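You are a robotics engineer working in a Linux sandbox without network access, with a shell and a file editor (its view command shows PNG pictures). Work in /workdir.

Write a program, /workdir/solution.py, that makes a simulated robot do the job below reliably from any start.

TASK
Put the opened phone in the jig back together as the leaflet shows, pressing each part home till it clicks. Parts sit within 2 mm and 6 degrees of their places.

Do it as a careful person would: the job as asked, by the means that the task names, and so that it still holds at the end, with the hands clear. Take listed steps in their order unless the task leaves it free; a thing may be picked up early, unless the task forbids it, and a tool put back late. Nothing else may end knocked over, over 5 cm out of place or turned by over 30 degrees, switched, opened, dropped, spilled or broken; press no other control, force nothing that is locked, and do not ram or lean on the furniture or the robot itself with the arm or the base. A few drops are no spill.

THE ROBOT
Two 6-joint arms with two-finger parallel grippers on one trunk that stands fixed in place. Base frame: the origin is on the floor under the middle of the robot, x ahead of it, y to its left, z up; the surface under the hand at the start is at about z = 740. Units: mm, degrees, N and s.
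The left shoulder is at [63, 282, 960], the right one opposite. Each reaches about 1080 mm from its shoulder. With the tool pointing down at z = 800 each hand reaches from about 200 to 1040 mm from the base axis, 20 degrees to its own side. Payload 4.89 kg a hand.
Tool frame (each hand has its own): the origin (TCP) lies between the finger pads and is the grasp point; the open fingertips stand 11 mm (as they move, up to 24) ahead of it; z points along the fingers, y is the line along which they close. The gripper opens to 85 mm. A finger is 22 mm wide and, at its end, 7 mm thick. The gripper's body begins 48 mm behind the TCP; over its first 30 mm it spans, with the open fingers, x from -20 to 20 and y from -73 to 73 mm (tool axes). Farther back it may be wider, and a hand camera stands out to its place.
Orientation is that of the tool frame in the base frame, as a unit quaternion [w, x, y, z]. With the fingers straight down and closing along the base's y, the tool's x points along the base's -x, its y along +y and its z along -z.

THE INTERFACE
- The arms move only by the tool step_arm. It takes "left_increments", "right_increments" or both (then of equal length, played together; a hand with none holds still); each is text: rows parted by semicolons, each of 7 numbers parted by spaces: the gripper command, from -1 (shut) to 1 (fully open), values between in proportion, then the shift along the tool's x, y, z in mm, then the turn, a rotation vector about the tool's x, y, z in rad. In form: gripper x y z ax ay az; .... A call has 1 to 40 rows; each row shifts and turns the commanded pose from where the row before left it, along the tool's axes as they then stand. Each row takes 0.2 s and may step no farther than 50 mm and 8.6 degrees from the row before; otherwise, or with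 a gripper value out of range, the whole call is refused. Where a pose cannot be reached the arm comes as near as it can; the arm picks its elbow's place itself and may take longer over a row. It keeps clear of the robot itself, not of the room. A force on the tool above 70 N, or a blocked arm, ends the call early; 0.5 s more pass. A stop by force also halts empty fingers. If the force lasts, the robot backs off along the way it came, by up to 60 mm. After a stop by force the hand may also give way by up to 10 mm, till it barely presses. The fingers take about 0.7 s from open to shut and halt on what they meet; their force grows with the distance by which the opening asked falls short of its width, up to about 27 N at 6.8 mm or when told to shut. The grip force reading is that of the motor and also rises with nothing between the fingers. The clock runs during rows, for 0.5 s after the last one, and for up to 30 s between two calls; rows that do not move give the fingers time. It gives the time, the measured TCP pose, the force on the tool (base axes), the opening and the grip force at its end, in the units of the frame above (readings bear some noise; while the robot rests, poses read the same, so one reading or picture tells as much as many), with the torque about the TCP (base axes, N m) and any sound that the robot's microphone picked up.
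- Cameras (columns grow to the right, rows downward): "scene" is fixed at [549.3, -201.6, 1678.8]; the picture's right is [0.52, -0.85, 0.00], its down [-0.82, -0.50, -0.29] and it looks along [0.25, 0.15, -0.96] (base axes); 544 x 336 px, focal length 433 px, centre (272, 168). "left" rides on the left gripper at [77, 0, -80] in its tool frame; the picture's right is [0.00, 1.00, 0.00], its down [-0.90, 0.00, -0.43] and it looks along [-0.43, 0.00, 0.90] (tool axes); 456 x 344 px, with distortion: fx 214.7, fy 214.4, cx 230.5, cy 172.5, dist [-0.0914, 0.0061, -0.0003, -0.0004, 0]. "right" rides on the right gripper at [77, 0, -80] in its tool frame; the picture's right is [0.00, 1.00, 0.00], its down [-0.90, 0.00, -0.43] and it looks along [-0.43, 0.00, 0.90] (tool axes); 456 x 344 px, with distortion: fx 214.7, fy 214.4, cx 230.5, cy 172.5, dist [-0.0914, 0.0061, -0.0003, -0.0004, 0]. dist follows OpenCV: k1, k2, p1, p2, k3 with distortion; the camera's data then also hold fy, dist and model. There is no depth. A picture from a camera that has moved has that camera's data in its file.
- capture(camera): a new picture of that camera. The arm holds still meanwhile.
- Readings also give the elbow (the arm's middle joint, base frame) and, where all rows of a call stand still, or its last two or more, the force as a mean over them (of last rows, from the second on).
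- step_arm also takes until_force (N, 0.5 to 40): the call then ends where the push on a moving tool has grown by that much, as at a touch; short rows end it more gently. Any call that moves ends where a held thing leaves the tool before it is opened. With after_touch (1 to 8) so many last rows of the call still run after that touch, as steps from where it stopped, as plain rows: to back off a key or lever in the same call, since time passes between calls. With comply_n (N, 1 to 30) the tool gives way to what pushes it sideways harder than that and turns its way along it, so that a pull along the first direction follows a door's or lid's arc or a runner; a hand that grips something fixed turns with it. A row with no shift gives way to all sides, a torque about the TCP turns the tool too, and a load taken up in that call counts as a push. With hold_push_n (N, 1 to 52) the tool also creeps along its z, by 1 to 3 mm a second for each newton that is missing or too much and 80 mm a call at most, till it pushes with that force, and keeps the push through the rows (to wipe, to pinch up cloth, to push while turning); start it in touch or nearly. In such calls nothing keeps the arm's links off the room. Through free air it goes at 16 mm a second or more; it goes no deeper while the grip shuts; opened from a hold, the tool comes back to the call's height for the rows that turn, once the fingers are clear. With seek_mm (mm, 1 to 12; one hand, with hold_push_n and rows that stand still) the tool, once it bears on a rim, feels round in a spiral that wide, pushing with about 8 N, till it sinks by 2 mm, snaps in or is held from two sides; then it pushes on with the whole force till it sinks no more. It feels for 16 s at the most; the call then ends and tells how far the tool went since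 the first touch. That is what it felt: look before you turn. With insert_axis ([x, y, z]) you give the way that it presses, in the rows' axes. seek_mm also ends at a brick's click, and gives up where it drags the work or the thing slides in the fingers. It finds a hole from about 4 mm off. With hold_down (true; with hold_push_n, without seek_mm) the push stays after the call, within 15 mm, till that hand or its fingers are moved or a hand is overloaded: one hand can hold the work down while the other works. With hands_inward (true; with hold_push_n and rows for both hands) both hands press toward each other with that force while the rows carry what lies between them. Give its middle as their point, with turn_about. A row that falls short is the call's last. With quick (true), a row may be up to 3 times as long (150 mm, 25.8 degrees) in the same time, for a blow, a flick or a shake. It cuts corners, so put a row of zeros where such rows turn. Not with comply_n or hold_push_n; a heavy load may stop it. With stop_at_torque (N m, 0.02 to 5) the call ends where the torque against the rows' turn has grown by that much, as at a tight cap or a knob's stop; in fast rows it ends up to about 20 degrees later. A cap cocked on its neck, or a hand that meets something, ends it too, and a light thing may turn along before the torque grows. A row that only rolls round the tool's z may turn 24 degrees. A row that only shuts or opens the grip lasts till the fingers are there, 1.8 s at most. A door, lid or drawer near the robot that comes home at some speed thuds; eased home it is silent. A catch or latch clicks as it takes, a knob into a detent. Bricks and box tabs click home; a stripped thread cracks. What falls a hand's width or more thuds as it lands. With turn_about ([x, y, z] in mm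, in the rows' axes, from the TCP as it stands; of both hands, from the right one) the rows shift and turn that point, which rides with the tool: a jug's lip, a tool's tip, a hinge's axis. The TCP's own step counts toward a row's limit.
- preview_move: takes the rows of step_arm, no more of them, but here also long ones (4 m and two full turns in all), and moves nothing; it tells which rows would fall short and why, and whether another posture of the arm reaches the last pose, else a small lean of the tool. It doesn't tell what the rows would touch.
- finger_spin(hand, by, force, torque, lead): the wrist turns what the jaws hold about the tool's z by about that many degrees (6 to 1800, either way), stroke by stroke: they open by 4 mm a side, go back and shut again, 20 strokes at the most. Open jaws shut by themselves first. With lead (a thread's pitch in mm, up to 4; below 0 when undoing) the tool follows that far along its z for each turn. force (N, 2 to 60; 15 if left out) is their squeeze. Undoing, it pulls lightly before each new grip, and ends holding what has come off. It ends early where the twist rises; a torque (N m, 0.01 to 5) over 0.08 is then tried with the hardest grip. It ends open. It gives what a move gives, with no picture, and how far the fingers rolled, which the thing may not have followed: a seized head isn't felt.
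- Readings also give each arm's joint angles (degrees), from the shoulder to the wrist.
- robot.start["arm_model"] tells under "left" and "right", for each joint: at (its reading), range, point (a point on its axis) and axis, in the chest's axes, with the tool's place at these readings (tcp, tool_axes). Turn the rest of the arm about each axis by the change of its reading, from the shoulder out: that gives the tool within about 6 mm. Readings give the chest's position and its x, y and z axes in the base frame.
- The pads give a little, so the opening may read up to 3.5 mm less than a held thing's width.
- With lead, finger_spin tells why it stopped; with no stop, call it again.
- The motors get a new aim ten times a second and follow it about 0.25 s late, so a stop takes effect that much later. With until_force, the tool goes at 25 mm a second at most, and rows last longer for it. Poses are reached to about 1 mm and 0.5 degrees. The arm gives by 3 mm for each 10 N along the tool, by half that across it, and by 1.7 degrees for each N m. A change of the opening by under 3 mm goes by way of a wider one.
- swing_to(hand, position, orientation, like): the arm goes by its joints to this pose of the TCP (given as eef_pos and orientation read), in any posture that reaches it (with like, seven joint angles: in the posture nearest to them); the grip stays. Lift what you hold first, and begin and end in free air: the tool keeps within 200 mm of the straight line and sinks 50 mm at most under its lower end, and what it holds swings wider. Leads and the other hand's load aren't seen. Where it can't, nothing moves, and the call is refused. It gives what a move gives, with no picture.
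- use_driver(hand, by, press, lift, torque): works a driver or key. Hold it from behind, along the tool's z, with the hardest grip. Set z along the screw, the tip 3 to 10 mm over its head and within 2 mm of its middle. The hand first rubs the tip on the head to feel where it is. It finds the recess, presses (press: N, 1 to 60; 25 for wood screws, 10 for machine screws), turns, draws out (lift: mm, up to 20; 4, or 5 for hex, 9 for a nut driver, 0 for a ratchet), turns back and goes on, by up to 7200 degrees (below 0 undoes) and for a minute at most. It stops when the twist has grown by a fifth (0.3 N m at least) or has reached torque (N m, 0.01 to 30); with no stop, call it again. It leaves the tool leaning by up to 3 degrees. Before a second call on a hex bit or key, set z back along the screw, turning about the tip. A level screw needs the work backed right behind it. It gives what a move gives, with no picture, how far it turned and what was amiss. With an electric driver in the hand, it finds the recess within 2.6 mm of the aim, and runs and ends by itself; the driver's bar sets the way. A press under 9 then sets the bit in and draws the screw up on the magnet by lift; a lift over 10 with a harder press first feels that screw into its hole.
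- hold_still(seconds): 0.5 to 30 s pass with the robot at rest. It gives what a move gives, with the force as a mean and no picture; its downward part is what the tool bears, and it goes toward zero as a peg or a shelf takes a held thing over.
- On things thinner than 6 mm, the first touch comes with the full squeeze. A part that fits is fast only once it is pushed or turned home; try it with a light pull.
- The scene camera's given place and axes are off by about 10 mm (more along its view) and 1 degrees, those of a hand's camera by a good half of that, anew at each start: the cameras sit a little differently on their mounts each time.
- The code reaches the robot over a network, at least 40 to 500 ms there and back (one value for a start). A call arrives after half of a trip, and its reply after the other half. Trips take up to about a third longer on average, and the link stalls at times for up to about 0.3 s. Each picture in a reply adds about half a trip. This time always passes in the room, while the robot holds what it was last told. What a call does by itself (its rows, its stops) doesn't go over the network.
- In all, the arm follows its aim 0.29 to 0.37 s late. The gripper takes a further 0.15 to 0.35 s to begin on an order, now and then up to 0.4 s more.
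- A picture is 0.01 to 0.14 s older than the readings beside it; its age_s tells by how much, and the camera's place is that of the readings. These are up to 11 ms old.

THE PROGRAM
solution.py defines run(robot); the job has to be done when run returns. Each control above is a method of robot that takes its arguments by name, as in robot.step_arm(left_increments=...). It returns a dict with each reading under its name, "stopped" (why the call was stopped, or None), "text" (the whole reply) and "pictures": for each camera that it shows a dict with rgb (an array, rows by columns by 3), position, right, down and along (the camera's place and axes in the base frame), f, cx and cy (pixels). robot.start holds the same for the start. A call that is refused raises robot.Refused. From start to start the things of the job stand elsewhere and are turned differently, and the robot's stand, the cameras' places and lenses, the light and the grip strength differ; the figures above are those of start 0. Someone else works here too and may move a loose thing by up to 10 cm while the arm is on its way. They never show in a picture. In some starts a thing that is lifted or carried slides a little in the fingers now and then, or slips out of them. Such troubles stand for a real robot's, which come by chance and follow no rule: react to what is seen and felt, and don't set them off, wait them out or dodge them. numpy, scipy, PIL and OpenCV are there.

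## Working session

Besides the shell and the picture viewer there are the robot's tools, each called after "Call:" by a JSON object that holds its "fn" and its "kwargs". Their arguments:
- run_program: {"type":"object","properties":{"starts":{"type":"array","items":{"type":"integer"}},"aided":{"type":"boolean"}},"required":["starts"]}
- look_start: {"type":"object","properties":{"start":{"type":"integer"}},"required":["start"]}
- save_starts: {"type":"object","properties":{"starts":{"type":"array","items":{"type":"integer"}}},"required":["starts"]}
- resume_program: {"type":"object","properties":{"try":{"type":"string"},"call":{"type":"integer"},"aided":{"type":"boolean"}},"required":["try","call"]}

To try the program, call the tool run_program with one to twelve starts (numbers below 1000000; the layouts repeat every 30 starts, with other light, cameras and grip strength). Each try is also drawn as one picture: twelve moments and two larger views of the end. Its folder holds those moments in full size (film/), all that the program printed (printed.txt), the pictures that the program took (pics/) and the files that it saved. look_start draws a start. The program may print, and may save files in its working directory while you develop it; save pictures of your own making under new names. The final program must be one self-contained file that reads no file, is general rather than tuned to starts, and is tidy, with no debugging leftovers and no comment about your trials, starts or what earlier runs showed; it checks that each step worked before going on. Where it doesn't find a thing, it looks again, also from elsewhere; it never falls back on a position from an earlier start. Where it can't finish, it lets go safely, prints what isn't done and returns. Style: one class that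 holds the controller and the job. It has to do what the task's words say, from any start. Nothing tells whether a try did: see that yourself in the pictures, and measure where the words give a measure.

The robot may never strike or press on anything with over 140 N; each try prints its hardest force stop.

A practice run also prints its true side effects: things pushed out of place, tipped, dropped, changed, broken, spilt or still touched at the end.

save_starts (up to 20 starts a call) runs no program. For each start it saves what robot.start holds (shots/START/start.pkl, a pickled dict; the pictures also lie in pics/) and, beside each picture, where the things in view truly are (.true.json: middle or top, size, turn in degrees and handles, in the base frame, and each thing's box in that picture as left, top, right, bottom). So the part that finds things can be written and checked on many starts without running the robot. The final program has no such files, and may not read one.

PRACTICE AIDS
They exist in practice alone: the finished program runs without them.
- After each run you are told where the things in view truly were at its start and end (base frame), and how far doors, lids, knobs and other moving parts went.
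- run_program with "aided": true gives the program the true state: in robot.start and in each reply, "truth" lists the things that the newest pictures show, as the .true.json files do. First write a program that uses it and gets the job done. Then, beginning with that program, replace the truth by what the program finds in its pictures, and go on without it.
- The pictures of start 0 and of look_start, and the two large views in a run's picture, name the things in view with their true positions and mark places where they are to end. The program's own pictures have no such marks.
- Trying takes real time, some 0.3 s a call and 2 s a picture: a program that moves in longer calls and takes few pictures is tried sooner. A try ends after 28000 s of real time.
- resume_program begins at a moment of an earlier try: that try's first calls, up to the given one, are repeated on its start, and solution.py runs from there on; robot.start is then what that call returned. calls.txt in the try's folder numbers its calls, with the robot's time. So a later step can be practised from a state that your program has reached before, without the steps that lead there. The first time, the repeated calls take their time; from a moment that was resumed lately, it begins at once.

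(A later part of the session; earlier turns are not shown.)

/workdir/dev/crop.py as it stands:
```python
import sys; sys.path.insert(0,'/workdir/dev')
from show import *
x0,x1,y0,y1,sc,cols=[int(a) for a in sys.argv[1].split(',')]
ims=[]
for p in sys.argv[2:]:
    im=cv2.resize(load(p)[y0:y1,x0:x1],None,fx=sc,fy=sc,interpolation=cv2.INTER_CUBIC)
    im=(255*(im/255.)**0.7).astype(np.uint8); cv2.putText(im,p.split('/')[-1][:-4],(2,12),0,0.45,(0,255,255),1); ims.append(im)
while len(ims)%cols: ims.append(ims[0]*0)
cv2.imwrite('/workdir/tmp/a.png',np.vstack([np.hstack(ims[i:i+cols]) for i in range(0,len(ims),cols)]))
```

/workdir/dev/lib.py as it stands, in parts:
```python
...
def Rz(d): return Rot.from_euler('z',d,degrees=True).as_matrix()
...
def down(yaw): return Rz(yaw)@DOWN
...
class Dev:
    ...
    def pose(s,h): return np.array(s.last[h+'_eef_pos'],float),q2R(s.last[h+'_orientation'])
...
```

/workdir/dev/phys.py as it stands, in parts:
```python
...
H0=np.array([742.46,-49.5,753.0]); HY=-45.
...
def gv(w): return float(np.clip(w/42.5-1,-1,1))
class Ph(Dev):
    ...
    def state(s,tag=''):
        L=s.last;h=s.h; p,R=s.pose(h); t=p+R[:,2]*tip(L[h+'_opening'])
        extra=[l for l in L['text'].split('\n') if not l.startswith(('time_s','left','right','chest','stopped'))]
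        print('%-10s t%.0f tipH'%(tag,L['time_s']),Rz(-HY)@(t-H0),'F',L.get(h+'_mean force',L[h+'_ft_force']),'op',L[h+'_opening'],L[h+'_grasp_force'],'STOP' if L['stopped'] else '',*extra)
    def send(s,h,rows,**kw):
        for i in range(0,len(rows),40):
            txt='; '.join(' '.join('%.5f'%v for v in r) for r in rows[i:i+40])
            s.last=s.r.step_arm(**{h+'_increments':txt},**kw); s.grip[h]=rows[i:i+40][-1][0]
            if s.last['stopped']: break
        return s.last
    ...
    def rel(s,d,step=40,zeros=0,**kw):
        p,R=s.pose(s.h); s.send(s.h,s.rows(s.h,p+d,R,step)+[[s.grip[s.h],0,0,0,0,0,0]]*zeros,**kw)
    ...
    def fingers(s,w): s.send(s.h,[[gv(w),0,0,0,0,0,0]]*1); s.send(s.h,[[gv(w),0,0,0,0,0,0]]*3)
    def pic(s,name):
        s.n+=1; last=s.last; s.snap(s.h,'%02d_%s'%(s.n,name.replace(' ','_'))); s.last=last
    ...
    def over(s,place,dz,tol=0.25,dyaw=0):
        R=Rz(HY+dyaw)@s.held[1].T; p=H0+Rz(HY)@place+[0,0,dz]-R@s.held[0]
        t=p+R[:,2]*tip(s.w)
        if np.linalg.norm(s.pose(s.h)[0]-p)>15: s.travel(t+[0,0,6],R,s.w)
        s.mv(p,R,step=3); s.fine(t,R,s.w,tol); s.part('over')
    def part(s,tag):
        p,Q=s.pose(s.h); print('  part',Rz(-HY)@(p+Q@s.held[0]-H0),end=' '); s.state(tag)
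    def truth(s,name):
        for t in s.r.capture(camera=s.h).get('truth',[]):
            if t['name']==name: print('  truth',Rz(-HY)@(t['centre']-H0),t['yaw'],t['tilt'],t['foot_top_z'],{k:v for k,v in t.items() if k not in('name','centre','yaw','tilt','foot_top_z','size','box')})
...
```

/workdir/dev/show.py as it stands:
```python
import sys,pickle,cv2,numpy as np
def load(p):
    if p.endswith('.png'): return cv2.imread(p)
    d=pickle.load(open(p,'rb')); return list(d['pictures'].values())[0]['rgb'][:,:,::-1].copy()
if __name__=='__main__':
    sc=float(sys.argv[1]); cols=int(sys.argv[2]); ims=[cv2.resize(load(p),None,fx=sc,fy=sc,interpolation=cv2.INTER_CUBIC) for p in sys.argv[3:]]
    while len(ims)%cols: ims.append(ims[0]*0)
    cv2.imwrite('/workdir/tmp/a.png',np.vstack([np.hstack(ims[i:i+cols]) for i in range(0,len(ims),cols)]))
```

View /workdir/tmp/b.png

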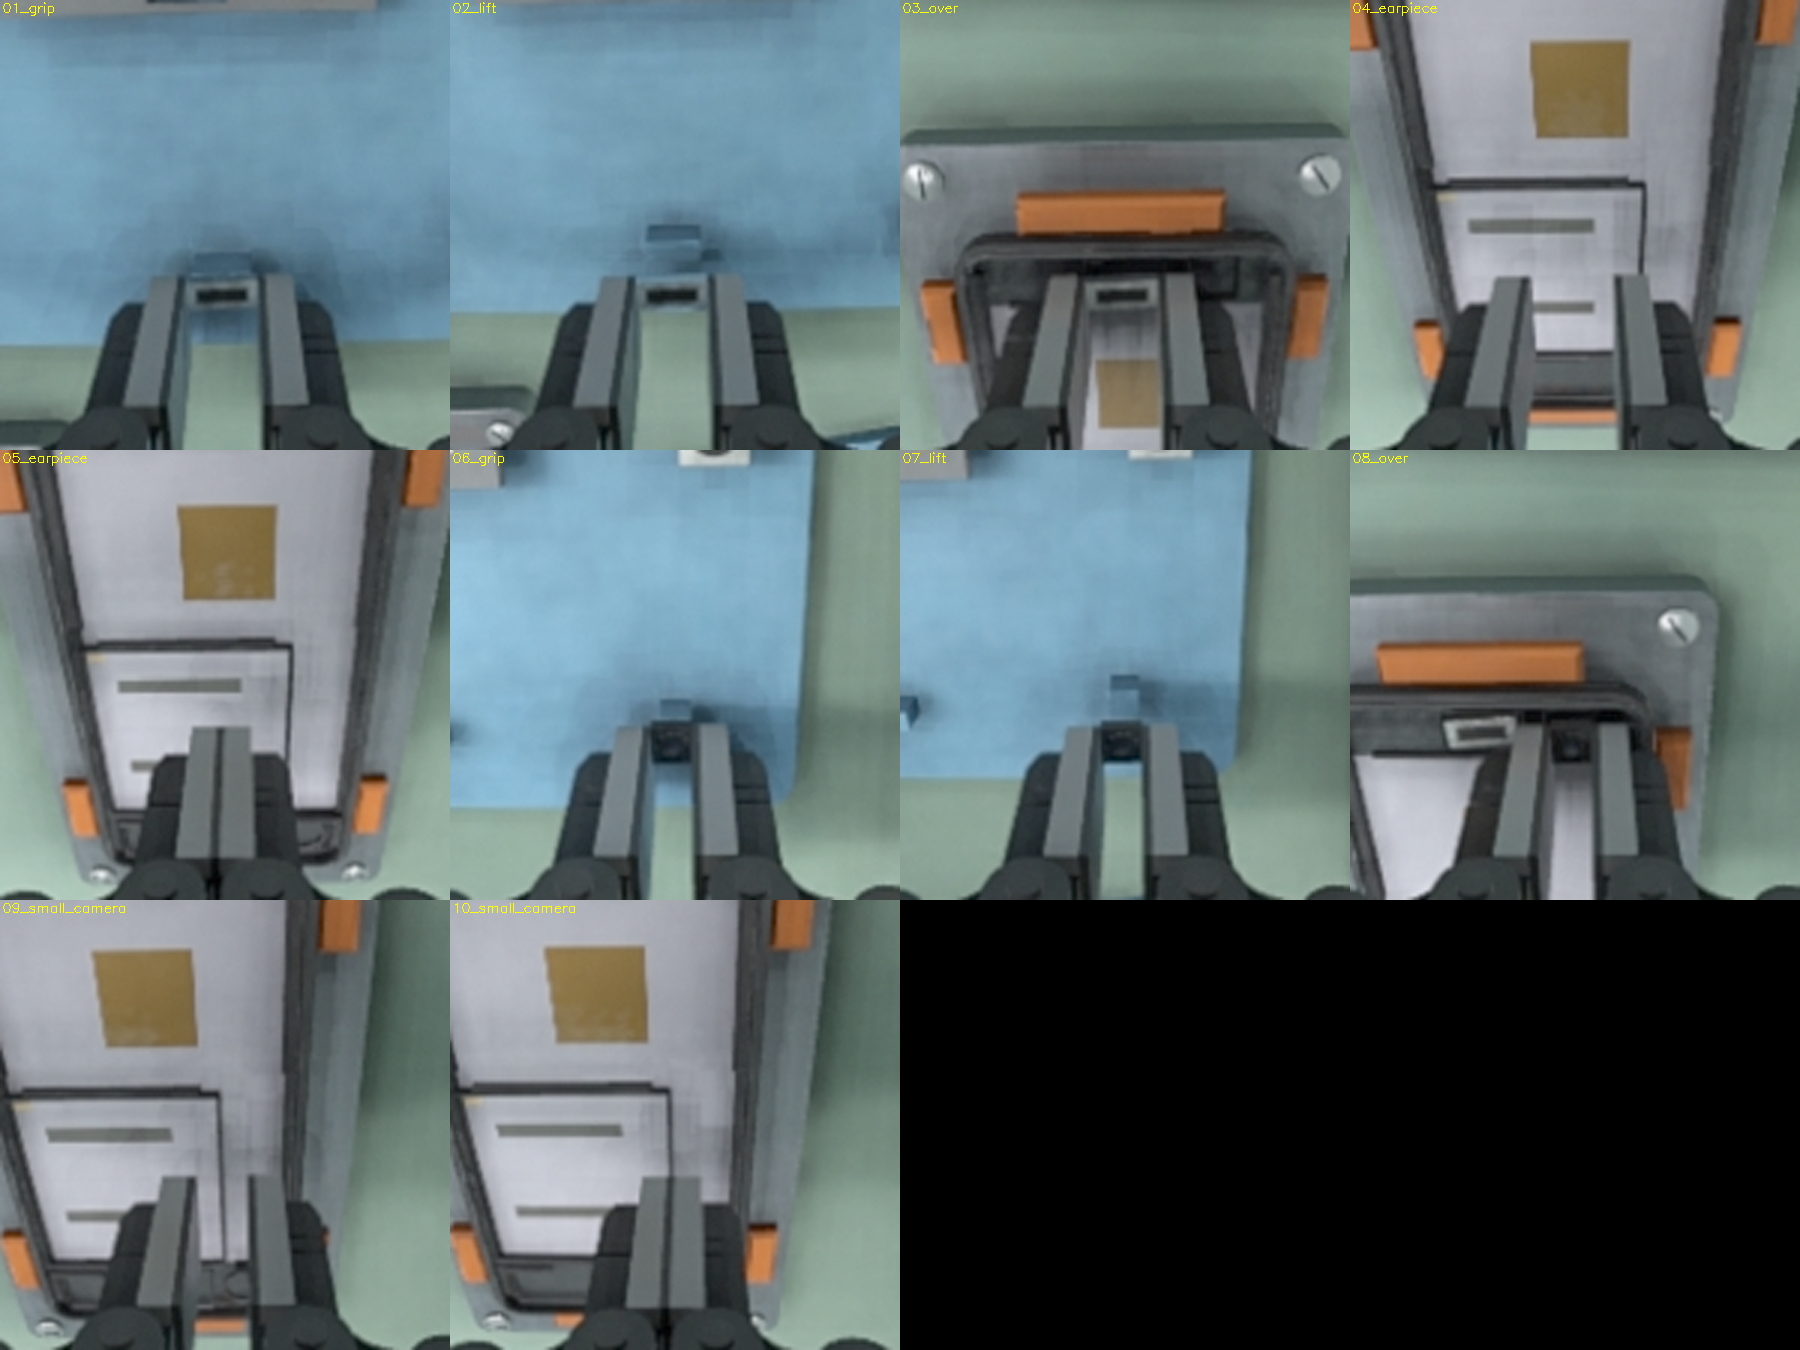

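View /workdir/tmp/a.png

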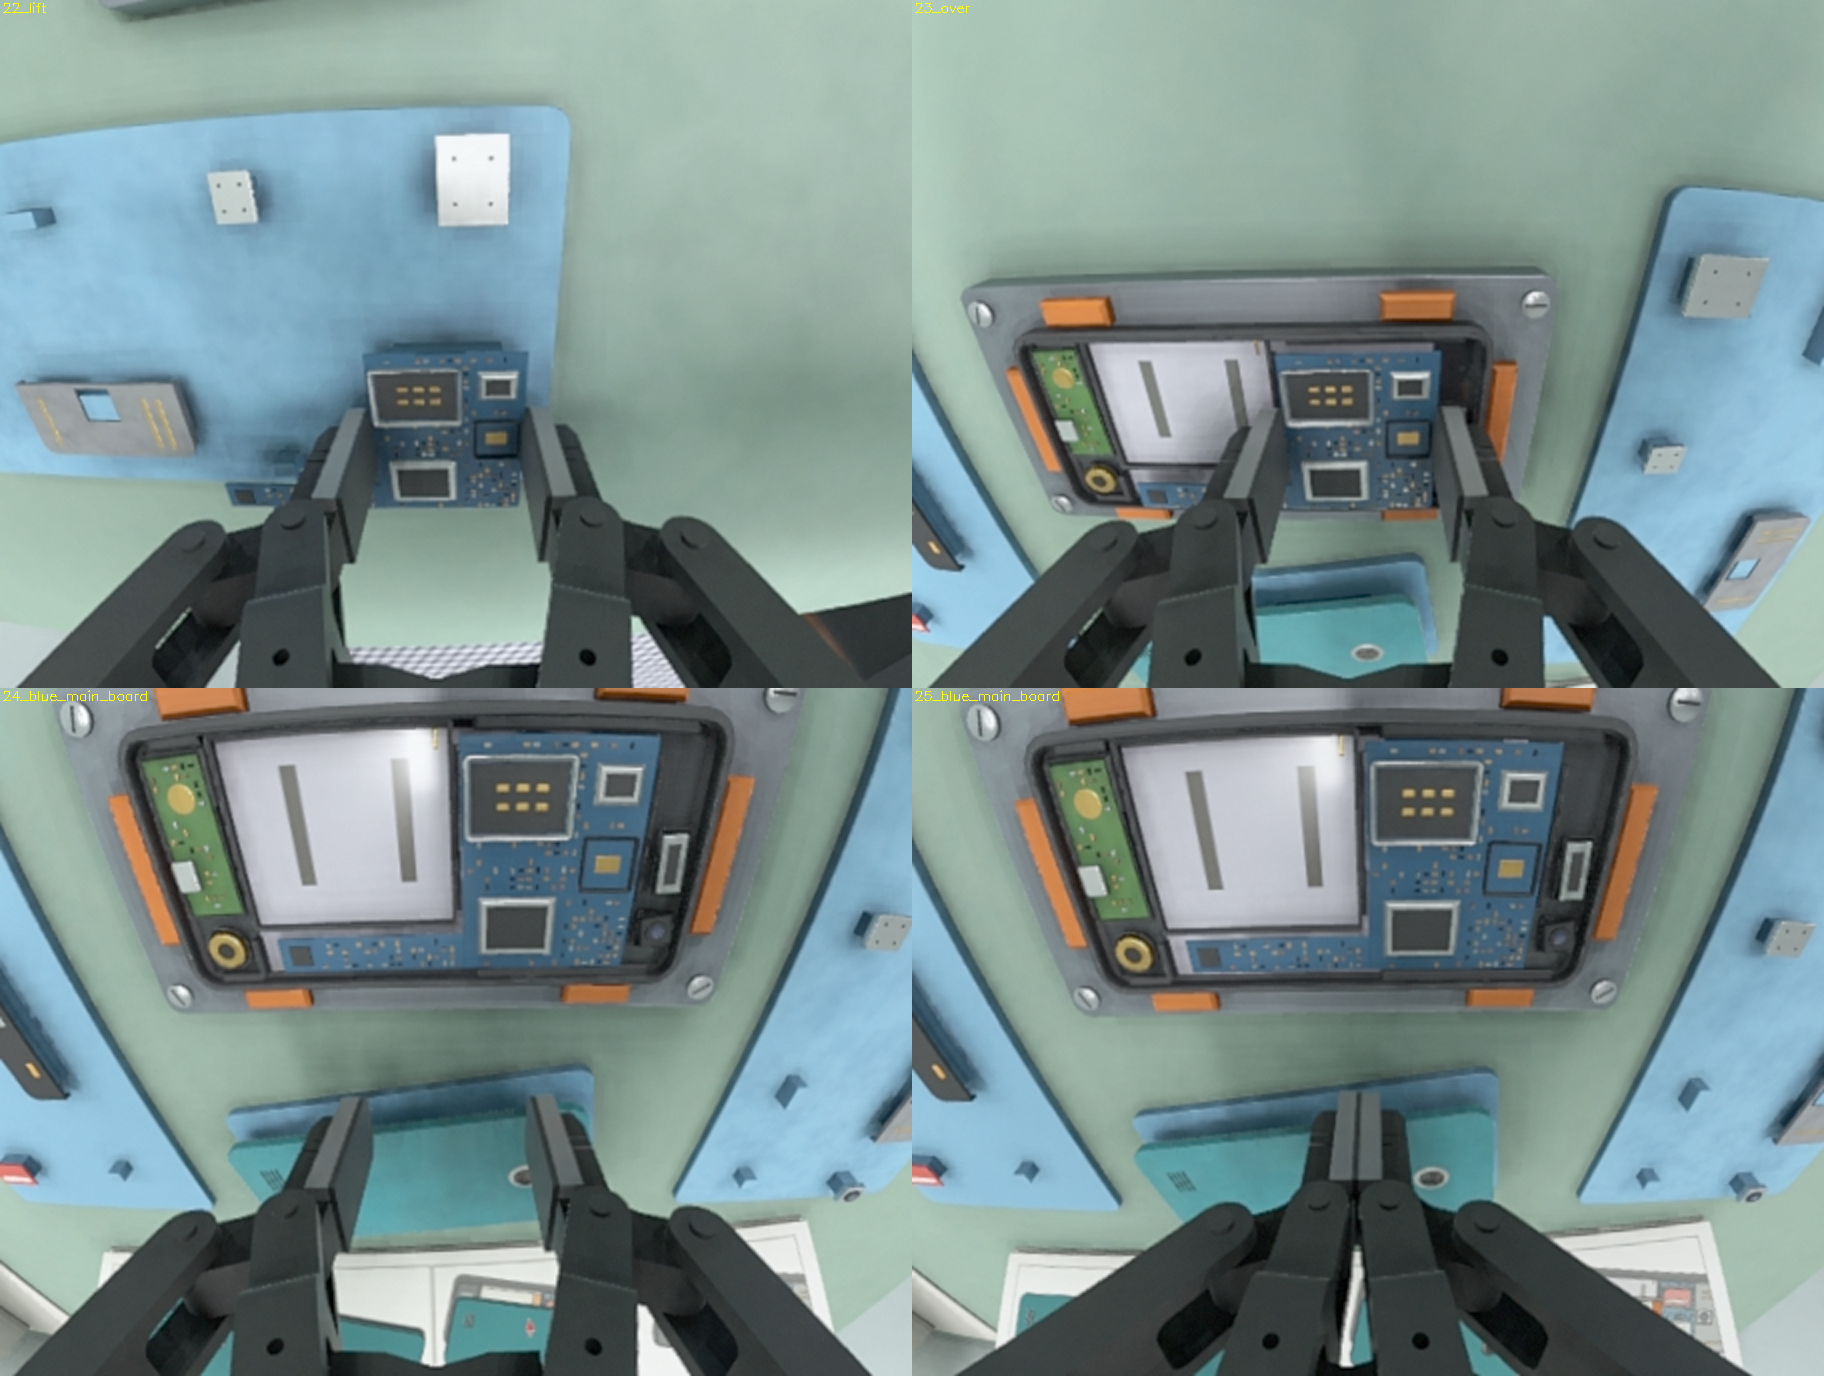

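View /workdir/tmp/leaflet.png

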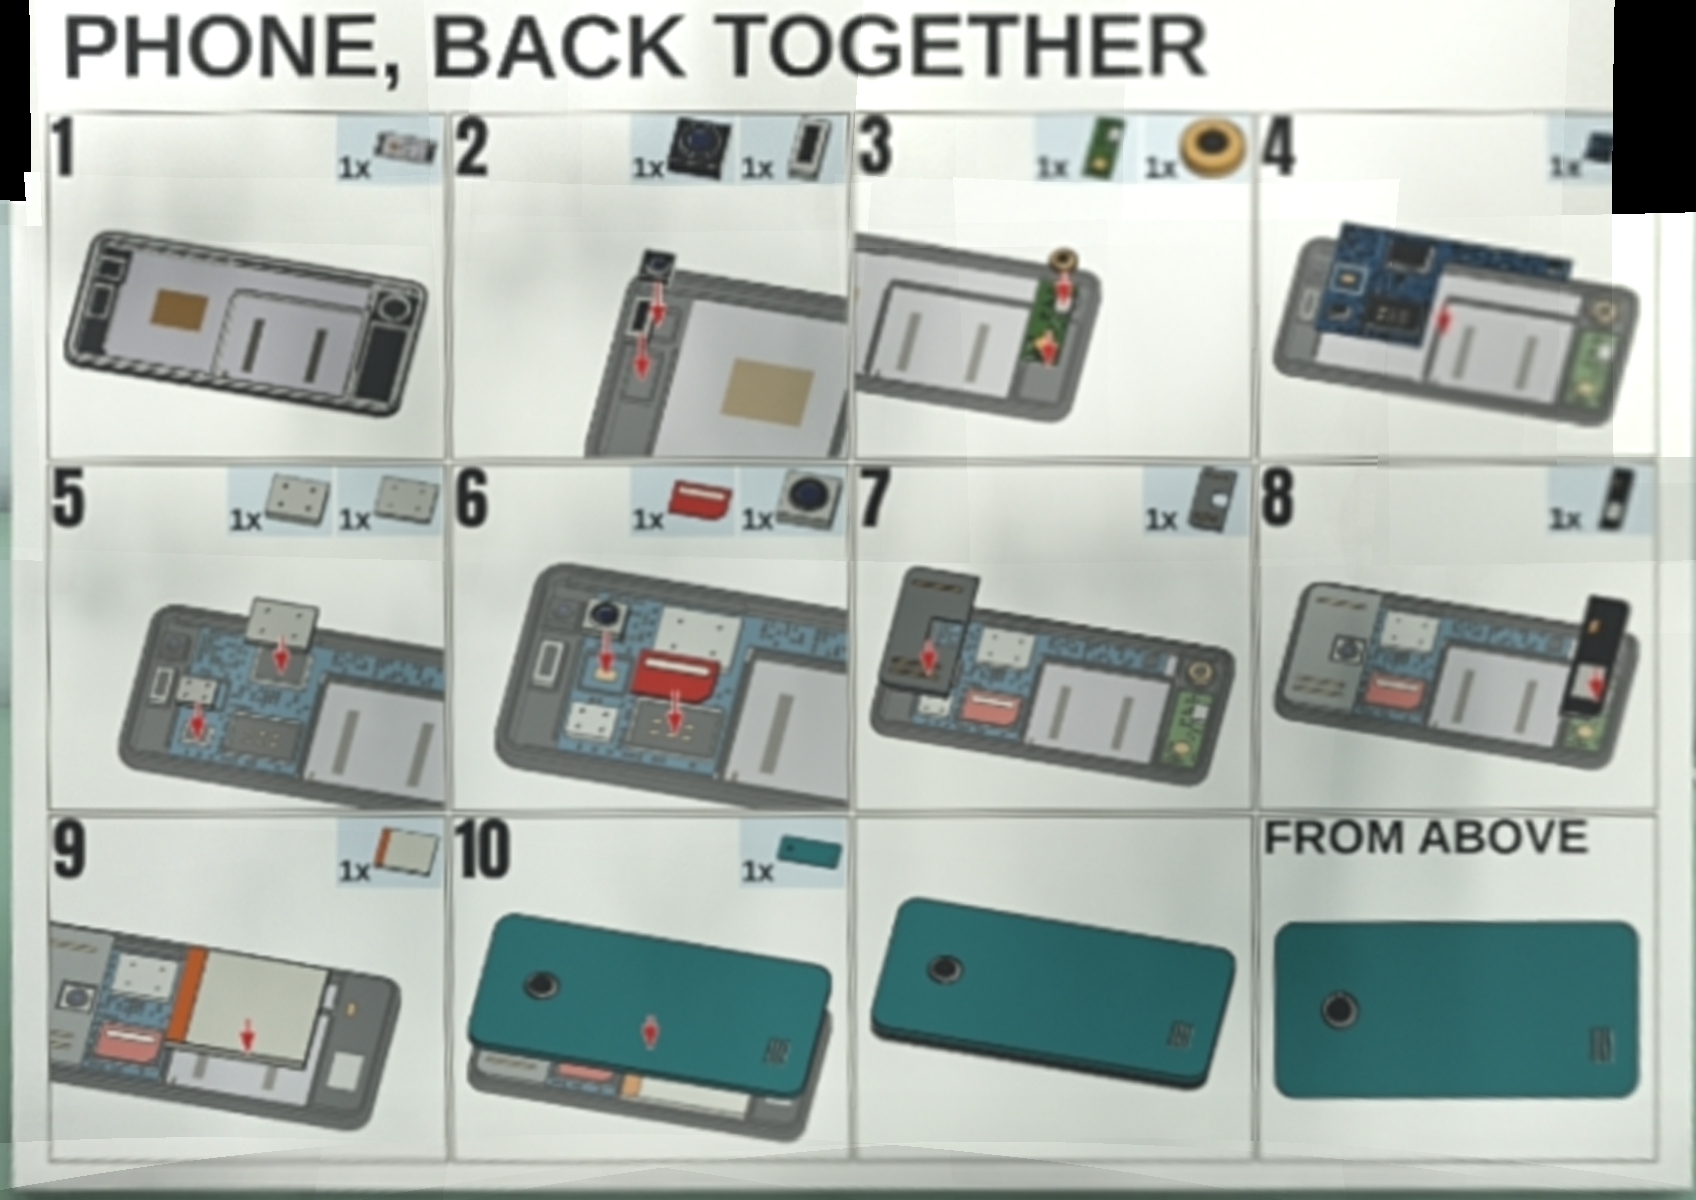

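```bash
cd /workdir; for r in runs/00*; do echo $r; wc -l $r/printed.txt; done; cat dev/e4.py; head -c 9000 runs/007_start0/printed.txt | cut -c1-170
```

```text
runs/003_start4
runs/004_start0
51 runs/004_start0/printed.txt
runs/005_start0
167 runs/005_start0/printed.txt
runs/006_start0
3 runs/006_start0/printed.txt
runs/007_start0
0 runs/007_start0/printed.txt
runs/008_start0
62 runs/008_start0/printed.txt
runs/009_start0
93 runs/009_start0/printed.txt
def run(robot):
    d=Dev(robot); h='right'
    rng=np.random.default_rng(0)
    d.move('left',[400,500,1050],down(0))
    cmd=[d.pose(h)[0].copy(),d.pose(h)[1].copy()]
    log=[]
    def go(tag,p,R,step=40,zeros=0,**kw):
        rows=d.rows(h,np.array(p,float),R,step=step,frm=cmd)+[[-0.8,0,0,0,0,0,0]]*zeros
        d.send(h,rows,**kw); dp=p-cmd[0]; cmd[:]=[np.array(p,float),R]
        q,Q=d.pose(h); log.append((tag,dp,q-p,np.degrees(Rot.from_matrix(Q@R.T).as_rotvec()),d.last['time_s']))
    d.grip[h]=-0.8
    P=np.array([742,-50,830.]); R=down(45)
    go('init',P,R)
    for rep in range(12):
        go('up10',P+[0,0,10],R); go('down10',P,R)
    for rep in range(12):
        go('up10z',P+[0,0,10],R,zeros=3); go('down10z',P,R,zeros=3)
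    for rep in range(12):
        go('up10s',P+[0,0,10],R,step=1); go('down10s',P,R,step=1)
    for rep in range(8):
        go('up3vs',P+[0,0,3],R,step=0.15); go('down3vs',P,R,step=0.15)
    for rep in range(12):
        go('up10u',P+[0,0,10],R,step=1,until_force=10); go('down10u',P,R,step=1,until_force=10)
    for rep in range(20):
        go('z.5',P-[0,0,0.5*rep],R)
    for rep in range(30):
        go('x.1',P-[0.1*rep,0,9.5],R)
    for rep in range(15):
        go('still',P-[2.9,0,9.5],R)
    pickle.dump(log,open('log.pkl','wb'))wc: runs/003_start4/printed.txt: No such file or directory
```

```bash
cd /workdir; sed -n 60,110p runs/010_start0/calls.txt | cut -c1-200
```

```text
60 92.4 s step_arm
61 93.7 s step_arm
62 95.0 s step_arm
63 96.3 s step_arm
64 97.6 s step_arm
65 99.0 s step_arm
66 100.3 s step_arm
67 101.6 s step_arm
68 103.1 s step_arm
69 104.8 s step_arm
70 105.2 s capture
71 107.2 s step_arm
72 107.6 s capture
73 108.3 s capture
74 109.8 s step_arm
75 111.7 s step_arm
76 113.2 s step_arm
77 114.7 s step_arm
78 118.5 s step_arm
79 119.9 s step_arm
80 121.2 s step_arm
81 122.5 s step_arm
82 123.8 s step_arm
83 125.0 s step_arm
84 126.3 s step_arm
85 127.6 s step_arm
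86 129.1 s step_arm
87 130.4 s step_arm
88 131.7 s step_arm
89 133.0 s step_arm
90 134.3 s step_arm
91 135.7 s step_arm
92 137.0 s step_arm
93 138.3 s step_arm
94 138.8 s capture
95 141.3 s step_arm
96 143.1 s step_arm
97 144.6 s step_arm
98 146.0 s step_arm
99 146.5 s capture
100 147.1 s capture
101 149.5 s step_arm
102 150.8 s step_arm
103 152.5 s step_arm
104 155.1 s step_arm
105 157.0 s step_arm
106 158.9 s step_arm
107 160.8 s step_arm
108 162.7 s step_arm
109 164.2 s step_arm
110 165.7 s step_arm
```

```bash
cd /workdir; ls runs/007_start0; python3 -c "
import pickle,numpy as np,sys
sys.path.insert(0,'dev')
from lib import *
np.set_printoptions(suppress=True,precision=2,linewidth=170)
L=pickle.load(open('runs/007_start0/log.pkl','rb'))
for t,dp,e,r,ts in L:
    if t.startswith('up'): continue
    print('%-9s'%t,'%6.2f %6.2f %6.2f |'%tuple(Rz(45)@e),'%5.2f %5.2f %5.2f'%tuple(Rz(45)@r))
"
```

```text
calls.txt
film
film.png
log.pkl
pics
printed.txt
solution.py
init       -1.13   0.71   2.00 | -0.09 -0.21 -0.08
down10     -0.35   1.63   2.10 |  0.17 -0.19 -0.08
down10      0.21   0.21   1.00 |  0.17 -0.19 -0.08
down10      0.21   0.35   0.70 |  0.02 -0.26 -0.08
down10      0.49   0.78   1.10 |  0.17 -0.19 -0.08
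down10      0.78   1.48   0.40 |  0.17 -0.19 -0.08
down10      0.71   1.13   1.20 |  0.17 -0.19 -0.08
down10     -0.21   0.64  -0.60 |  0.02 -0.26 -0.08
down10     -0.07   0.64  -0.30 |  0.02 -0.26 -0.08
down10     -0.42  -0.14   0.00 |  0.02 -0.26 -0.08
down10      0.92   0.64  -0.10 |  0.02 -0.26 -0.08
down10      0.85  -0.42   0.90 |  0.02 -0.26 -0.08
down10      0.21   0.92  -0.50 |  0.02 -0.26 -0.08
down10z     0.42   0.85  -0.20 |  0.17 -0.19 -0.08
down10z    -0.14  -0.00  -0.30 |  0.17 -0.19 -0.08
down10z     0.14   0.00  -0.30 |  0.17 -0.19 -0.08
down10z    -0.64   0.49   0.00 |  0.17 -0.19 -0.08
down10z     0.42   0.57   0.70 |  0.17 -0.19 -0.08
down10z     0.35   0.49   1.20 |  0.17 -0.19 -0.08
down10z     0.28   0.57   0.40 |  0.17 -0.19 -0.08
down10z    -0.14  -0.42  -0.80 |  0.02 -0.26 -0.08
down10z     0.42  -0.00   0.70 |  0.17 -0.19 -0.08
down10z     0.49   0.64   0.60 |  0.17 -0.19 -0.08
down10z     0.28  -0.42   0.60 |  0.17 -0.19 -0.08
down10z     0.21  -1.06   1.10 |  0.17 -0.19 -0.08
down10s     1.06  -0.21   0.00 |  0.02 -0.26 -0.08
down10s     0.35   0.35   0.00 |  0.02 -0.26 -0.08
down10s    -0.85  -0.14   0.90 |  0.02 -0.26 -0.08
down10s     0.07   0.35   0.40 |  0.02 -0.26 -0.08
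down10s     0.92  -0.07   0.50 |  0.17 -0.19 -0.08
down10s    -0.42  -0.42  -0.10 |  0.02 -0.26 -0.08
down10s    -0.07  -0.07   0.40 |  0.02 -0.26 -0.08
down10s    -0.00   0.57   0.70 |  0.17 -0.19 -0.08
down10s    -0.14  -0.28   0.80 |  0.02 -0.26 -0.08
down10s     0.00   0.00   0.10 |  0.02 -0.26 -0.08
down10s    -0.28   0.28   0.00 |  0.02 -0.26 -0.08
down10s    -0.14   0.28   0.10 |  0.02 -0.26 -0.08
down3vs    -0.07   0.07   0.20 |  0.17 -0.19 -0.08
down3vs     0.07   0.49   0.60 |  0.17 -0.19 -0.08
down3vs    -0.49  -0.21   0.30 |  0.02 -0.26 -0.08
down3vs    -0.28  -0.00  -0.40 |  0.02 -0.26 -0.08
down3vs    -0.35   0.35   0.70 |  0.17 -0.19 -0.08
down3vs     0.07  -0.49   0.00 |  0.17 -0.19 -0.08
down3vs     0.14  -0.42   0.30 |  0.17 -0.19 -0.08
down3vs    -0.49   0.49  -0.30 |  0.17 -0.19 -0.08
down10u     0.28   0.14   0.50 |  0.17 -0.19 -0.08
down10u    -0.57   0.85   0.10 |  0.17 -0.19 -0.08
down10u     0.14   0.57   0.60 |  0.17 -0.19 -0.08
down10u    -0.42  -0.28   0.20 |  0.02 -0.26 -0.08
down10u    -0.42   0.14  -1.10 |  0.02 -0.26 -0.08
down10u    -0.21   0.21   0.20 |  0.02 -0.26 -0.08
down10u     0.64   0.21  -0.10 |  0.02 -0.26 -0.08
down10u    -0.49  -0.35  -0.10 |  0.02 -0.26 -0.08
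down10u     0.64  -0.35   0.30 |  0.02 -0.26 -0.08
down10u    -0.35   0.21  -0.50 |  0.02 -0.26 -0.08
down10u    -0.42   0.57   0.20 |  0.02 -0.26 -0.08
down10u     0.42  -0.00   0.50 |  0.02 -0.26 -0.08
z.5         0.42  -0.00   0.60 |  0.17 -0.19 -0.08
z.5         0.28   0.14   0.10 |  0.17 -0.19 -0.08
z.5         0.28   0.14   0.60 |  0.17 -0.19 -0.08
z.5         0.28  -0.14   0.00 |  0.17 -0.19 -0.08
z.5         0.21  -0.07   0.50 |  0.17 -0.19 -0.08
z.5         0.28   0.14   0.10 |  0.17 -0.19 -0.08
z.5         0.00   0.14  -0.50 |  0.17 -0.19 -0.08
z.5         0.14   0.14  -0.90 |  0.02 -0.26 -0.08
z.5         0.14   0.14  -0.30 |  0.17 -0.19 -0.08
z.5         0.14   0.14   0.10 |  0.17 -0.19 -0.08
z.5         0.21  -0.07  -0.50 |  0.17 -0.19 -0.08
z.5         0.28   0.00   0.10 |  0.17 -0.19 -0.08
z.5         0.21  -0.07   0.50 |  0.17 -0.19 -0.08
z.5         0.28   0.28   0.10 |  0.17 -0.19 -0.08
z.5        -0.78  -0.49   0.60 |  0.17 -0.19 -0.08
z.5        -0.71  -0.42   0.00 |  0.17 -0.19 -0.08
z.5        -0.64  -0.49   0.50 |  0.17 -0.19 -0.08
z.5        -0.85  -0.85   0.20 |  0.17 -0.19 -0.08
z.5        -0.85  -0.85   0.70 |  0.17 -0.19 -0.08
z.5        -0.57   0.57   0.00 |  0.02 -0.26 -0.08
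x.1        -0.57   0.57   0.10 |  0.17 -0.19 -0.08
x.1        -0.49   0.64   0.10 |  0.17 -0.19 -0.08
x.1        -0.42   0.71   0.10 |  0.17 -0.19 -0.08
x.1        -0.35   0.78   0.10 |  0.17 -0.19 -0.08
x.1        -0.35  -0.21   0.10 |  0.17 -0.19 -0.08
x.1        -0.28  -0.14   0.00 |  0.17 -0.19 -0.08
x.1        -0.28   0.00   0.00 |  0.17 -0.19 -0.08
x.1        -0.21   0.07   0.00 |  0.17 -0.19 -0.08
x.1        -0.14   0.14   0.00 |  0.17 -0.19 -0.08
x.1        -1.13  -0.57   0.20 |  0.17 -0.19 -0.08
x.1        -0.85  -0.57   0.00 |  0.17 -0.19 -0.08
x.1        -0.85  -0.42   0.00 |  0.17 -0.19 -0.08
x.1        -0.78  -0.35   0.00 |  0.17 -0.19 -0.08
x.1        -0.71  -0.28   0.00 |  0.17 -0.19 -0.08
x.1        -0.64  -0.21   0.00 |  0.17 -0.19 -0.08
x.1        -0.57  -0.14   0.00 |  0.17 -0.19 -0.08
x.1        -0.49  -0.07   0.00 |  0.17 -0.19 -0.08
x.1        -0.49  -0.92   0.10 |  0.17 -0.19 -0.08
x.1        -0.42  -0.85   0.00 |  0.17 -0.19 -0.08
x.1        -0.35  -0.78   0.00 |  0.17 -0.19 -0.08
x.1        -0.28  -0.71   0.00 |  0.17 -0.19 -0.08
x.1        -0.21  -0.64   0.00 |  0.17 -0.19 -0.08
x.1        -0.14  -0.57   0.00 |  0.17 -0.19 -0.08
x.1        -0.07  -0.49   0.00 |  0.17 -0.19 -0.08
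x.1        -0.00  -0.42   0.00 |  0.17 -0.19 -0.08
x.1         0.07  -0.35   0.00 |  0.17 -0.19 -0.08
x.1        -0.92  -1.20   0.10 |  0.17 -0.19 -0.08
x.1        -0.71  -1.13  -0.10 |  0.17 -0.19 -0.08
x.1        -0.64  -1.06   0.00 |  0.17 -0.19 -0.08
x.1        -0.57  -0.99   0.00 |  0.17 -0.19 -0.08
still      -0.57  -0.99   0.00 |  0.17 -0.19 -0.08
still      -0.57  -0.99   0.00 |  0.17 -0.19 -0.08
still      -0.57  -0.99   0.00 |  0.17 -0.19 -0.08
still      -0.57  -0.99   0.00 |  0.17 -0.19 -0.08
still      -0.57  -0.99   0.00 |  0.17 -0.19 -0.08
still      -0.57  -0.99   0.00 |  0.17 -0.19 -0.08
still      -0.57  -0.99   0.00 |  0.17 -0.19 -0.08
still      -0.57  -0.99   0.00 |  0.17 -0.19 -0.08
still      -0.57  -0.99   0.00 |  0.17 -0.19 -0.08
still      -0.57  -0.99   0.00 |  0.17 -0.19 -0.08
still      -0.57  -0.99   0.00 |  0.17 -0.19 -0.08
still      -0.57  -0.99   0.00 |  0.17 -0.19 -0.08
still      -0.57  -0.99   0.00 |  0.17 -0.19 -0.08
still      -0.57  -0.99   0.00 |  0.17 -0.19 -0.08
still      -0.57  -0.99   0.00 |  0.17 -0.19 -0.08
```

```bash
cd /workdir; cat > dev/e8.py <<'EOF'
def run(robot):
    d=Ph(robot); h='right'
    d.grip[h]=gv(6.5); d.w=8
    d.held=(np.array([6.97,0,20.61]),down(HY).T@Rz(HY))
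    d.rel([0,0,5],step=2); d.part('up'); d.truth('small camera')
    def show(tag):
        p,Q=d.pose(h); print(tag,Rz(-HY)@(p-H0),np.degrees(Rz(-HY)@Rot.from_matrix(Q@down(HY).T).as_rotvec()))
    show('0')
    for ax in (0,1):
      for a in (0.3,0.3,0.3,0.3,-0.6,-0.6,-0.6,0.6):
        r=[0,0,0]; r[ax]=np.radians(a)
        d.send(h,[[d.grip[h],0,0,0,*r]]); show('ax%d %.1f'%(ax,a))
    for k in range(6):
        d.send(h,[[d.grip[h],0,0,-2,0,0,0],[d.grip[h],0,0,2,0,0,0]]); show('updown')
    for k in range(6):
        d.send(h,[[d.grip[h],0,0,1.0,0,0,0]]); show('down1'); d.send(h,[[d.grip[h],0,0,-1.0,0,0,0]]); show('up1')
    for k in range(6):
        d.send(h,[[d.grip[h],1.0,0,0,0,0,0]]); show('x+1'); d.send(h,[[d.grip[h],-1.0,0,0,0,0,0]]); show('x-1')
    pl=np.array([-60,17,3.5])
    d.over(pl,2.6,0.3); d.truth('small camera')
    for w in (9.5,):
        d.fingers(w); d.state('open'); d.truth('small camera'); d.pic('open')
    d.fingers(6.4); d.state('shut'); d.truth('small camera'); d.pic('shut')
    d.fingers(9.5); d.state('open'); d.truth('small camera'); d.pic('open')
EOF
cat dev/lib.py dev/phys.py dev/e8.py > solution.py
```

```text
(no output)
```

Call:
{"fn": "resume_program", "kwargs": {"try": "010_start0", "call": 78, "aided": true}}

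```text
start 0: the program ran to its end; ended at 216 s after 76 calls; force stops 0; side effects: ph ear is still touched; picture: runs/011_start0/film.png
truly, at the start (base frame, mm): earpiece middle [708.0, 107.0, 755.0], turned -47.0 degrees; green port board middle [933.0, -166.0, 755.0], turned -43.0 degrees; blue main board middle [592.0, 90.0, 754.0], turned 43.0 degrees; large shield can middle [615.0, 16.0, 753.0], turned -47.0 degrees; small shield can middle [659.0, 59.0, 753.0], turned -47.0 degrees; large camera middle [711.0, 195.0, 755.0], turned -47.0 degrees; sim card middle [991.0, -108.0, 753.0], turned -43.0 degrees; grey camera cover middle [659.0, 154.0, 752.0], turned -47.0 degrees; black loudspeaker middle [890.0, -125.0, 753.0], turned -43.0 degrees; orange-tipped battery middle [855.0, -206.0, 756.0], turned 137.0 degrees; teal back cover middle [840.0, 30.0, 758.0], turned -36.0 degrees; open handset middle [742.0, -50.0, 754.0], turned -45.0 degrees; blue parts rest middle [653.0, 111.0, 746.0], turned -47.0 degrees; phone leaflet middle [959.0, 162.0, 873.0], turned -40.0 degrees; blue parts rest middle [913.0, -144.0, 746.0], turned -43.0 degrees; blue parts rest middle [840.0, 30.0, 749.0], turned -36.0 degrees
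truly, at the end (base frame, mm): earpiece middle [699.0, -6.0, 755.0], turned -45.0 degrees; small camera middle [712.0, 6.0, 755.0], turned -43.0 degrees; green port board middle [933.0, -166.0, 755.0], turned -43.0 degrees; blue main board middle [592.0, 90.0, 754.0], turned 43.0 degrees; large shield can middle [615.0, 16.0, 753.0], turned -47.0 degrees; small shield can middle [659.0, 59.0, 753.0], turned -47.0 degrees; large camera middle [711.0, 195.0, 755.0], turned -47.0 degrees; sim card middle [991.0, -108.0, 753.0], turned -43.0 degrees; grey camera cover middle [659.0, 154.0, 752.0], turned -47.0 degrees; black loudspeaker middle [890.0, -125.0, 753.0], turned -43.0 degrees; orange-tipped battery middle [855.0, -206.0, 756.0], turned 137.0 degrees; teal back cover middle [840.0, 30.0, 758.0], turned -36.0 degrees; open handset middle [742.0, -49.0, 754.0], turned -45.0 degrees; blue parts rest middle [840.0, 30.0, 749.0], turned -36.0 degrees; blue parts rest middle [653.0, 111.0, 746.0], turned -47.0 degrees; blue parts rest middle [913.0, -144.0, 746.0], turned -43.0 degrees
.49  31.1 ] [-0.18  0.42 -0.03]
ax1 0.3 [-51.87  17.42  31.  ] [-0.18  0.42 -0.03]
ax1 0.3 [-51.8   17.35  31.  ] [-0.14  0.93 -0.03]
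ax1 0.3 [-51.8   17.35  31.  ] [-0.14  0.93 -0.03]
ax1 0.3 [-51.66  17.35  31.  ] [ 0.05  1.38 -0.03]
ax1 -0.6 [-51.73  17.42  31.1 ] [-0.1   0.83 -0.03]
ax1 -0.6 [-51.87  17.42  31.1 ] [-0.18  0.42 -0.03]
ax1 -0.6 [-51.94  17.49  31.1 ] [-0.32 -0.13 -0.03]
ax1 0.6 [-52.09  16.36  30.9 ] [-0.18  0.42 -0.03]
updown [-51.66  17.21  31.1 ] [-0.18  0.42 -0.03]
updown [-51.59  17.28  31.3 ] [-0.18  0.42 -0.03]
updown [-51.59  17.28  31.3 ] [-0.18  0.42 -0.03]
updown [-51.59  17.28  31.  ] [-0.18  0.42 -0.03]
updown [-51.52  17.64  32.  ] [-0.18  0.42 -0.03]
updown [-51.59  17.28  32.  ] [-0.18  0.42 -0.03]
down1 [-51.52  17.49  31.3 ] [-0.18  0.42 -0.03]
up1 [-51.59  17.14  32.5 ] [-0.18  0.42 -0.03]
down1 [-52.51  17.21  30.6 ] [-0.18  0.42 -0.03]
up1 [-52.3   17.28  31.5 ] [-0.18  0.42 -0.03]
down1 [-52.37  17.21  30.4 ] [-0.18  0.42 -0.03]
up1 [-52.37  17.21  30.5 ] [-0.18  0.42 -0.03]
down1 [-52.23  17.21  29.6 ] [-0.18  0.42 -0.03]
up1 [-52.3   17.14  30.5 ] [-0.18  0.42 -0.03]
down1 [-52.3   17.14  30.4 ] [-0.18  0.42 -0.03]
up1 [-51.8  18.2  31.8] [-0.18  0.42 -0.03]
down1 [-51.94  18.34  30.5 ] [-0.18  0.42 -0.03]
up1 [-52.51  17.35  30.4 ] [-0.18  0.42 -0.03]
x+1 [-53.08  17.64  30.6 ] [-0.18  0.42 -0.03]
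x-1 [-52.16  17.28  30.5 ] [-0.18  0.42 -0.03]
x+1 [-53.22  17.78  30.5 ] [-0.18  0.42 -0.03]
x-1 [-52.3   17.42  31.7 ] [-0.18  0.42 -0.03]
x+1 [-53.29  17.71  30.5 ] [-0.18  0.42 -0.03]
x-1 [-52.16  17.42  30.7 ] [-0.18  0.42 -0.03]
x+1 [-53.22  17.78  30.9 ] [-0.18  0.42 -0.03]
x-1 [-52.09  17.49  31.9 ] [-0.18  0.42 -0.03]
x+1 [-52.16  17.42  31.8 ] [-0.18  0.42 -0.03]
x-1 [-52.09  17.49  31.8 ] [-0.18  0.42 -0.03]
x+1 [-53.22  17.78  32.  ] [-0.18  0.42 -0.03]
x-1 [-52.09  17.64  31.8 ] [-0.18  0.42 -0.03]
  fine 14 last [0.05 0.58 0.11] rot [ 0.  0. -0.]
  part [-60.07  16.41   6.05] over       t200 tipH [-53.08  16.42   2.47] F [-0.2, -0.6, -1.1] op 8.1 4.5 
  truth [-60.08  17.     5.  ] -45.0 1 [756.0, 761.0] {}
open       t204 tipH [-53.65  17.83   3.05] F [-0.19, 0.03, 0.04] op 9.6 0.1 
  truth [-60.78  17.71   3.  ] -45.0 0 [754.0, 758.0] {}
shut       t210 tipH [-53.51  17.83   2.89] F [0.28, -0.22, 1.47] op 6.7 0.0 
  truth [-60.78  17.71   2.  ] -43.0 0 [753.0, 757.0] {}
open       t215 tipH [-53.51  17.83   2.95] F [0.13, -0.12, 0.24] op 10.3 0.1 
  truth [-60.78  17.71   2.  ] -43.0 0 [753.0, 757.0] {}
```

```bash
cd /workdir; head -20 runs/011_start0/printed.txt; ls runs/011_start0; python3 dev/crop.py 170,280,160,240,5,4 runs/010_start0/08*.pkl runs/011_start0/0*.pkl; python3 - <<'EOF'
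import pickle,glob
for f in sorted(glob.glob('/workdir/runs/010_start0/*.pkl'))+sorted(glob.glob('/workdir/runs/011_start0/*.pkl')):
    d=pickle.load(open(f,'rb'))
    print(f[-30:],[(t['name'][:9],t['centre'],t['yaw']) for t in d['truth'] if t['name'] in('earpiece','small camera','open handset')])
EOF
```

```text
  part [-58.85  17.36  10.94] up         t117 tipH [-51.91  17.35   7.27] F [0.4, -0.1, 0.6] op 8.1 4.9 
  truth [-59.37  17.71  10.  ] -45.0 1 [761.0, 766.0] {}
0 [-51.73  17.42  31.5 ] [-0.18  0.42 -0.03]
ax0 0.3 [-51.73  17.42  31.6 ] [-0.28  0.38 -0.03]
ax0 0.3 [-51.66  17.49  31.5 ] [-0.92  0.12 -0.03]
ax0 0.3 [-51.73  17.56  31.6 ] [-0.92  0.12 -0.03]
ax0 0.3 [-52.3   16.43  31.5 ] [-1.32  0.2  -0.03]
ax0 -0.6 [-52.3   16.57  31.7 ] [-0.81  0.16 -0.03]
ax0 -0.6 [-51.94  17.21  31.5 ] [-0.18  0.42 -0.03]
ax0 -0.6 [-51.87  17.14  30.9 ] [ 0.23  0.34 -0.03]
ax0 0.6 [-51.8   17.49  31.1 ] [-0.18  0.42 -0.03]
ax1 0.3 [-51.87  17.42  31.  ] [-0.18  0.42 -0.03]
ax1 0.3 [-51.8   17.35  31.  ] [-0.14  0.93 -0.03]
ax1 0.3 [-51.8   17.35  31.  ] [-0.14  0.93 -0.03]
ax1 0.3 [-51.66  17.35  31.  ] [ 0.05  1.38 -0.03]
ax1 -0.6 [-51.73  17.42  31.1 ] [-0.1   0.83 -0.03]
ax1 -0.6 [-51.87  17.42  31.1 ] [-0.18  0.42 -0.03]
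ax1 -0.6 [-51.94  17.49  31.1 ] [-0.32 -0.13 -0.03]
ax1 0.6 [-52.09  16.36  30.9 ] [-0.18  0.42 -0.03]
updown [-51.66  17.21  31.1 ] [-0.18  0.42 -0.03]
01_open.pkl
02_shut.pkl
03_open.pkl
calls.txt
film
film.png
pics
printed.txt
solution.py
ir/runs/010_start0/01_grip.pkl [('earpiece', [708.0, 107.0, 755.0], -47.0), ('small cam', [745.0, 147.0, 755.0], -47.0), ('open hand', [742.0, -50.0, 754.0], -45.0)]
ir/runs/010_start0/02_lift.pkl [('earpiece', [708.0, 107.0, 768.0], -47.0), ('small cam', [745.0, 147.0, 755.0], -47.0), ('open hand', [742.0, -50.0, 754.0], -45.0)]
ir/runs/010_start0/03_over.pkl [('earpiece', [700.0, -7.0, 758.0], -45.0), ('open hand', [743.0, -50.0, 754.0], -45.0)]
uns/010_start0/04_earpiece.pkl [('earpiece', [700.0, -6.0, 756.0], -41.0), ('open hand', [743.0, -50.0, 754.0], -45.0)]
uns/010_start0/05_earpiece.pkl [('earpiece', [700.0, -7.0, 755.0], -41.0), ('open hand', [743.0, -50.0, 754.0], -45.0)]
ir/runs/010_start0/06_grip.pkl [('earpiece', [700.0, -7.0, 755.0], -41.0), ('small cam', [744.0, 147.0, 757.0], -47.0), ('open hand', [743.0, -50.0, 754.0], -45.0)]
ir/runs/010_start0/07_lift.pkl [('earpiece', [700.0, -7.0, 755.0], -41.0), ('small cam', [744.0, 148.0, 769.0], -47.0), ('open hand', [743.0, -50.0, 754.0], -45.0)]
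ir/runs/010_start0/08_over.pkl [('earpiece', [699.0, -7.0, 755.0], -41.0), ('small cam', [712.0, 6.0, 760.0], -45.0), ('open hand', [743.0, -50.0, 754.0], -45.0)]
010_start0/09_small_camera.pkl [('earpiece', [700.0, -6.0, 755.0], -41.0), ('small cam', [712.0, 6.0, 756.0], -34.0), ('open hand', [743.0, -50.0, 754.0], -45.0)]
010_start0/10_small_camera.pkl [('earpiece', [700.0, -6.0, 755.0], -41.0), ('small cam', [713.0, 6.0, 755.0], -34.0), ('open hand', [743.0, -50.0, 754.0], -45.0)]
ir/runs/010_start0/11_grip.pkl [('earpiece', [700.0, -6.0, 755.0], -41.0)]
ir/runs/010_start0/12_lift.pkl [('earpiece', [700.0, -6.0, 755.0], -41.0)]
ir/runs/010_start0/13_over.pkl [('earpiece', [700.0, -6.0, 755.0], -41.0), ('small cam', [713.0, 6.0, 755.0], -34.0), ('open hand', [743.0, -50.0, 754.0], -45.0)]
start0/14_green_port_board.pkl [('earpiece', [700.0, -6.0, 755.0], -41.0), ('small cam', [713.0, 6.0, 755.0], -34.0), ('open hand', [743.0, -50.0, 754.0], -45.0)]
start0/15_green_port_board.pkl [('earpiece', [699.0, -7.0, 755.0], -41.0), ('small cam', [712.0, 5.0, 755.0], -34.0), ('open hand', [742.0, -50.0, 754.0], -45.0)]
ir/runs/010_start0/16_grip.pkl [('earpiece', [699.0, -7.0, 755.0], -41.0), ('open hand', [742.0, -50.0, 754.0], -45.0)]
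ir/runs/010_start0/17_lift.pkl [('earpiece', [699.0, -7.0, 755.0], -41.0), ('open hand', [742.0, -50.0, 754.0], -45.0)]
ir/runs/010_start0/18_over.pkl [('earpiece', [699.0, -7.0, 755.0], -41.0), ('small cam', [712.0, 5.0, 755.0], -34.0), ('open hand', [742.0, -50.0, 754.0], -45.0)]
s/010_start0/19_coin_motor.pkl [('earpiece', [699.0, -7.0, 755.0], -41.0), ('small cam', [712.0, 5.0, 755.0], -34.0), ('open hand', [742.0, -50.0, 754.0], -45.0)]
s/010_start0/20_coin_motor.pkl [('earpiece', [700.0, -7.0, 755.0], -41.0), ('small cam', [713.0, 6.0, 755.0], -34.0), ('open hand', [743.0, -50.0, 754.0], -45.0)]
ir/runs/010_start0/21_grip.pkl [('earpiece', [700.0, -7.0, 755.0], -41.0), ('open hand', [743.0, -50.0, 754.0], -45.0)]
ir/runs/010_start0/22_lift.pkl [('earpiece', [700.0, -7.0, 755.0], -41.0), ('open hand', [743.0, -50.0, 754.0], -45.0)]
ir/runs/010_start0/23_over.pkl [('earpiece', [700.0, -7.0, 755.0], -41.0), ('open hand', [743.0, -50.0, 754.0], -45.0)]
_start0/24_blue_main_board.pkl [('earpiece', [700.0, -6.0, 755.0], -41.0), ('small cam', [712.0, 6.0, 755.0], -34.0), ('open hand', [743.0, -50.0, 754.0], -45.0)]
_start0/25_blue_main_board.pkl [('earpiece', [700.0, -7.0, 755.0], -41.0), ('small cam', [713.0, 6.0, 755.0], -34.0), ('open hand', [743.0, -50.0, 754.0], -45.0)]
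ir/runs/011_start0/01_open.pkl [('earpiece', [699.0, -6.0, 755.0], -45.0), ('small cam', [712.0, 6.0, 756.0], -45.0), ('open hand', [742.0, -49.0, 754.0], -45.0)]
ir/runs/011_start0/02_shut.pkl [('earpiece', [699.0, -6.0, 755.0], -45.0), ('small cam', [712.0, 6.0, 755.0], -43.0), ('open hand', [742.0, -49.0, 754.0], -45.0)]
ir/runs/011_start0/03_open.pkl [('earpiece', [699.0, -6.0, 755.0], -45.0), ('small cam', [712.0, 6.0, 755.0], -43.0), ('open hand', [742.0, -49.0, 754.0], -45.0)]
```

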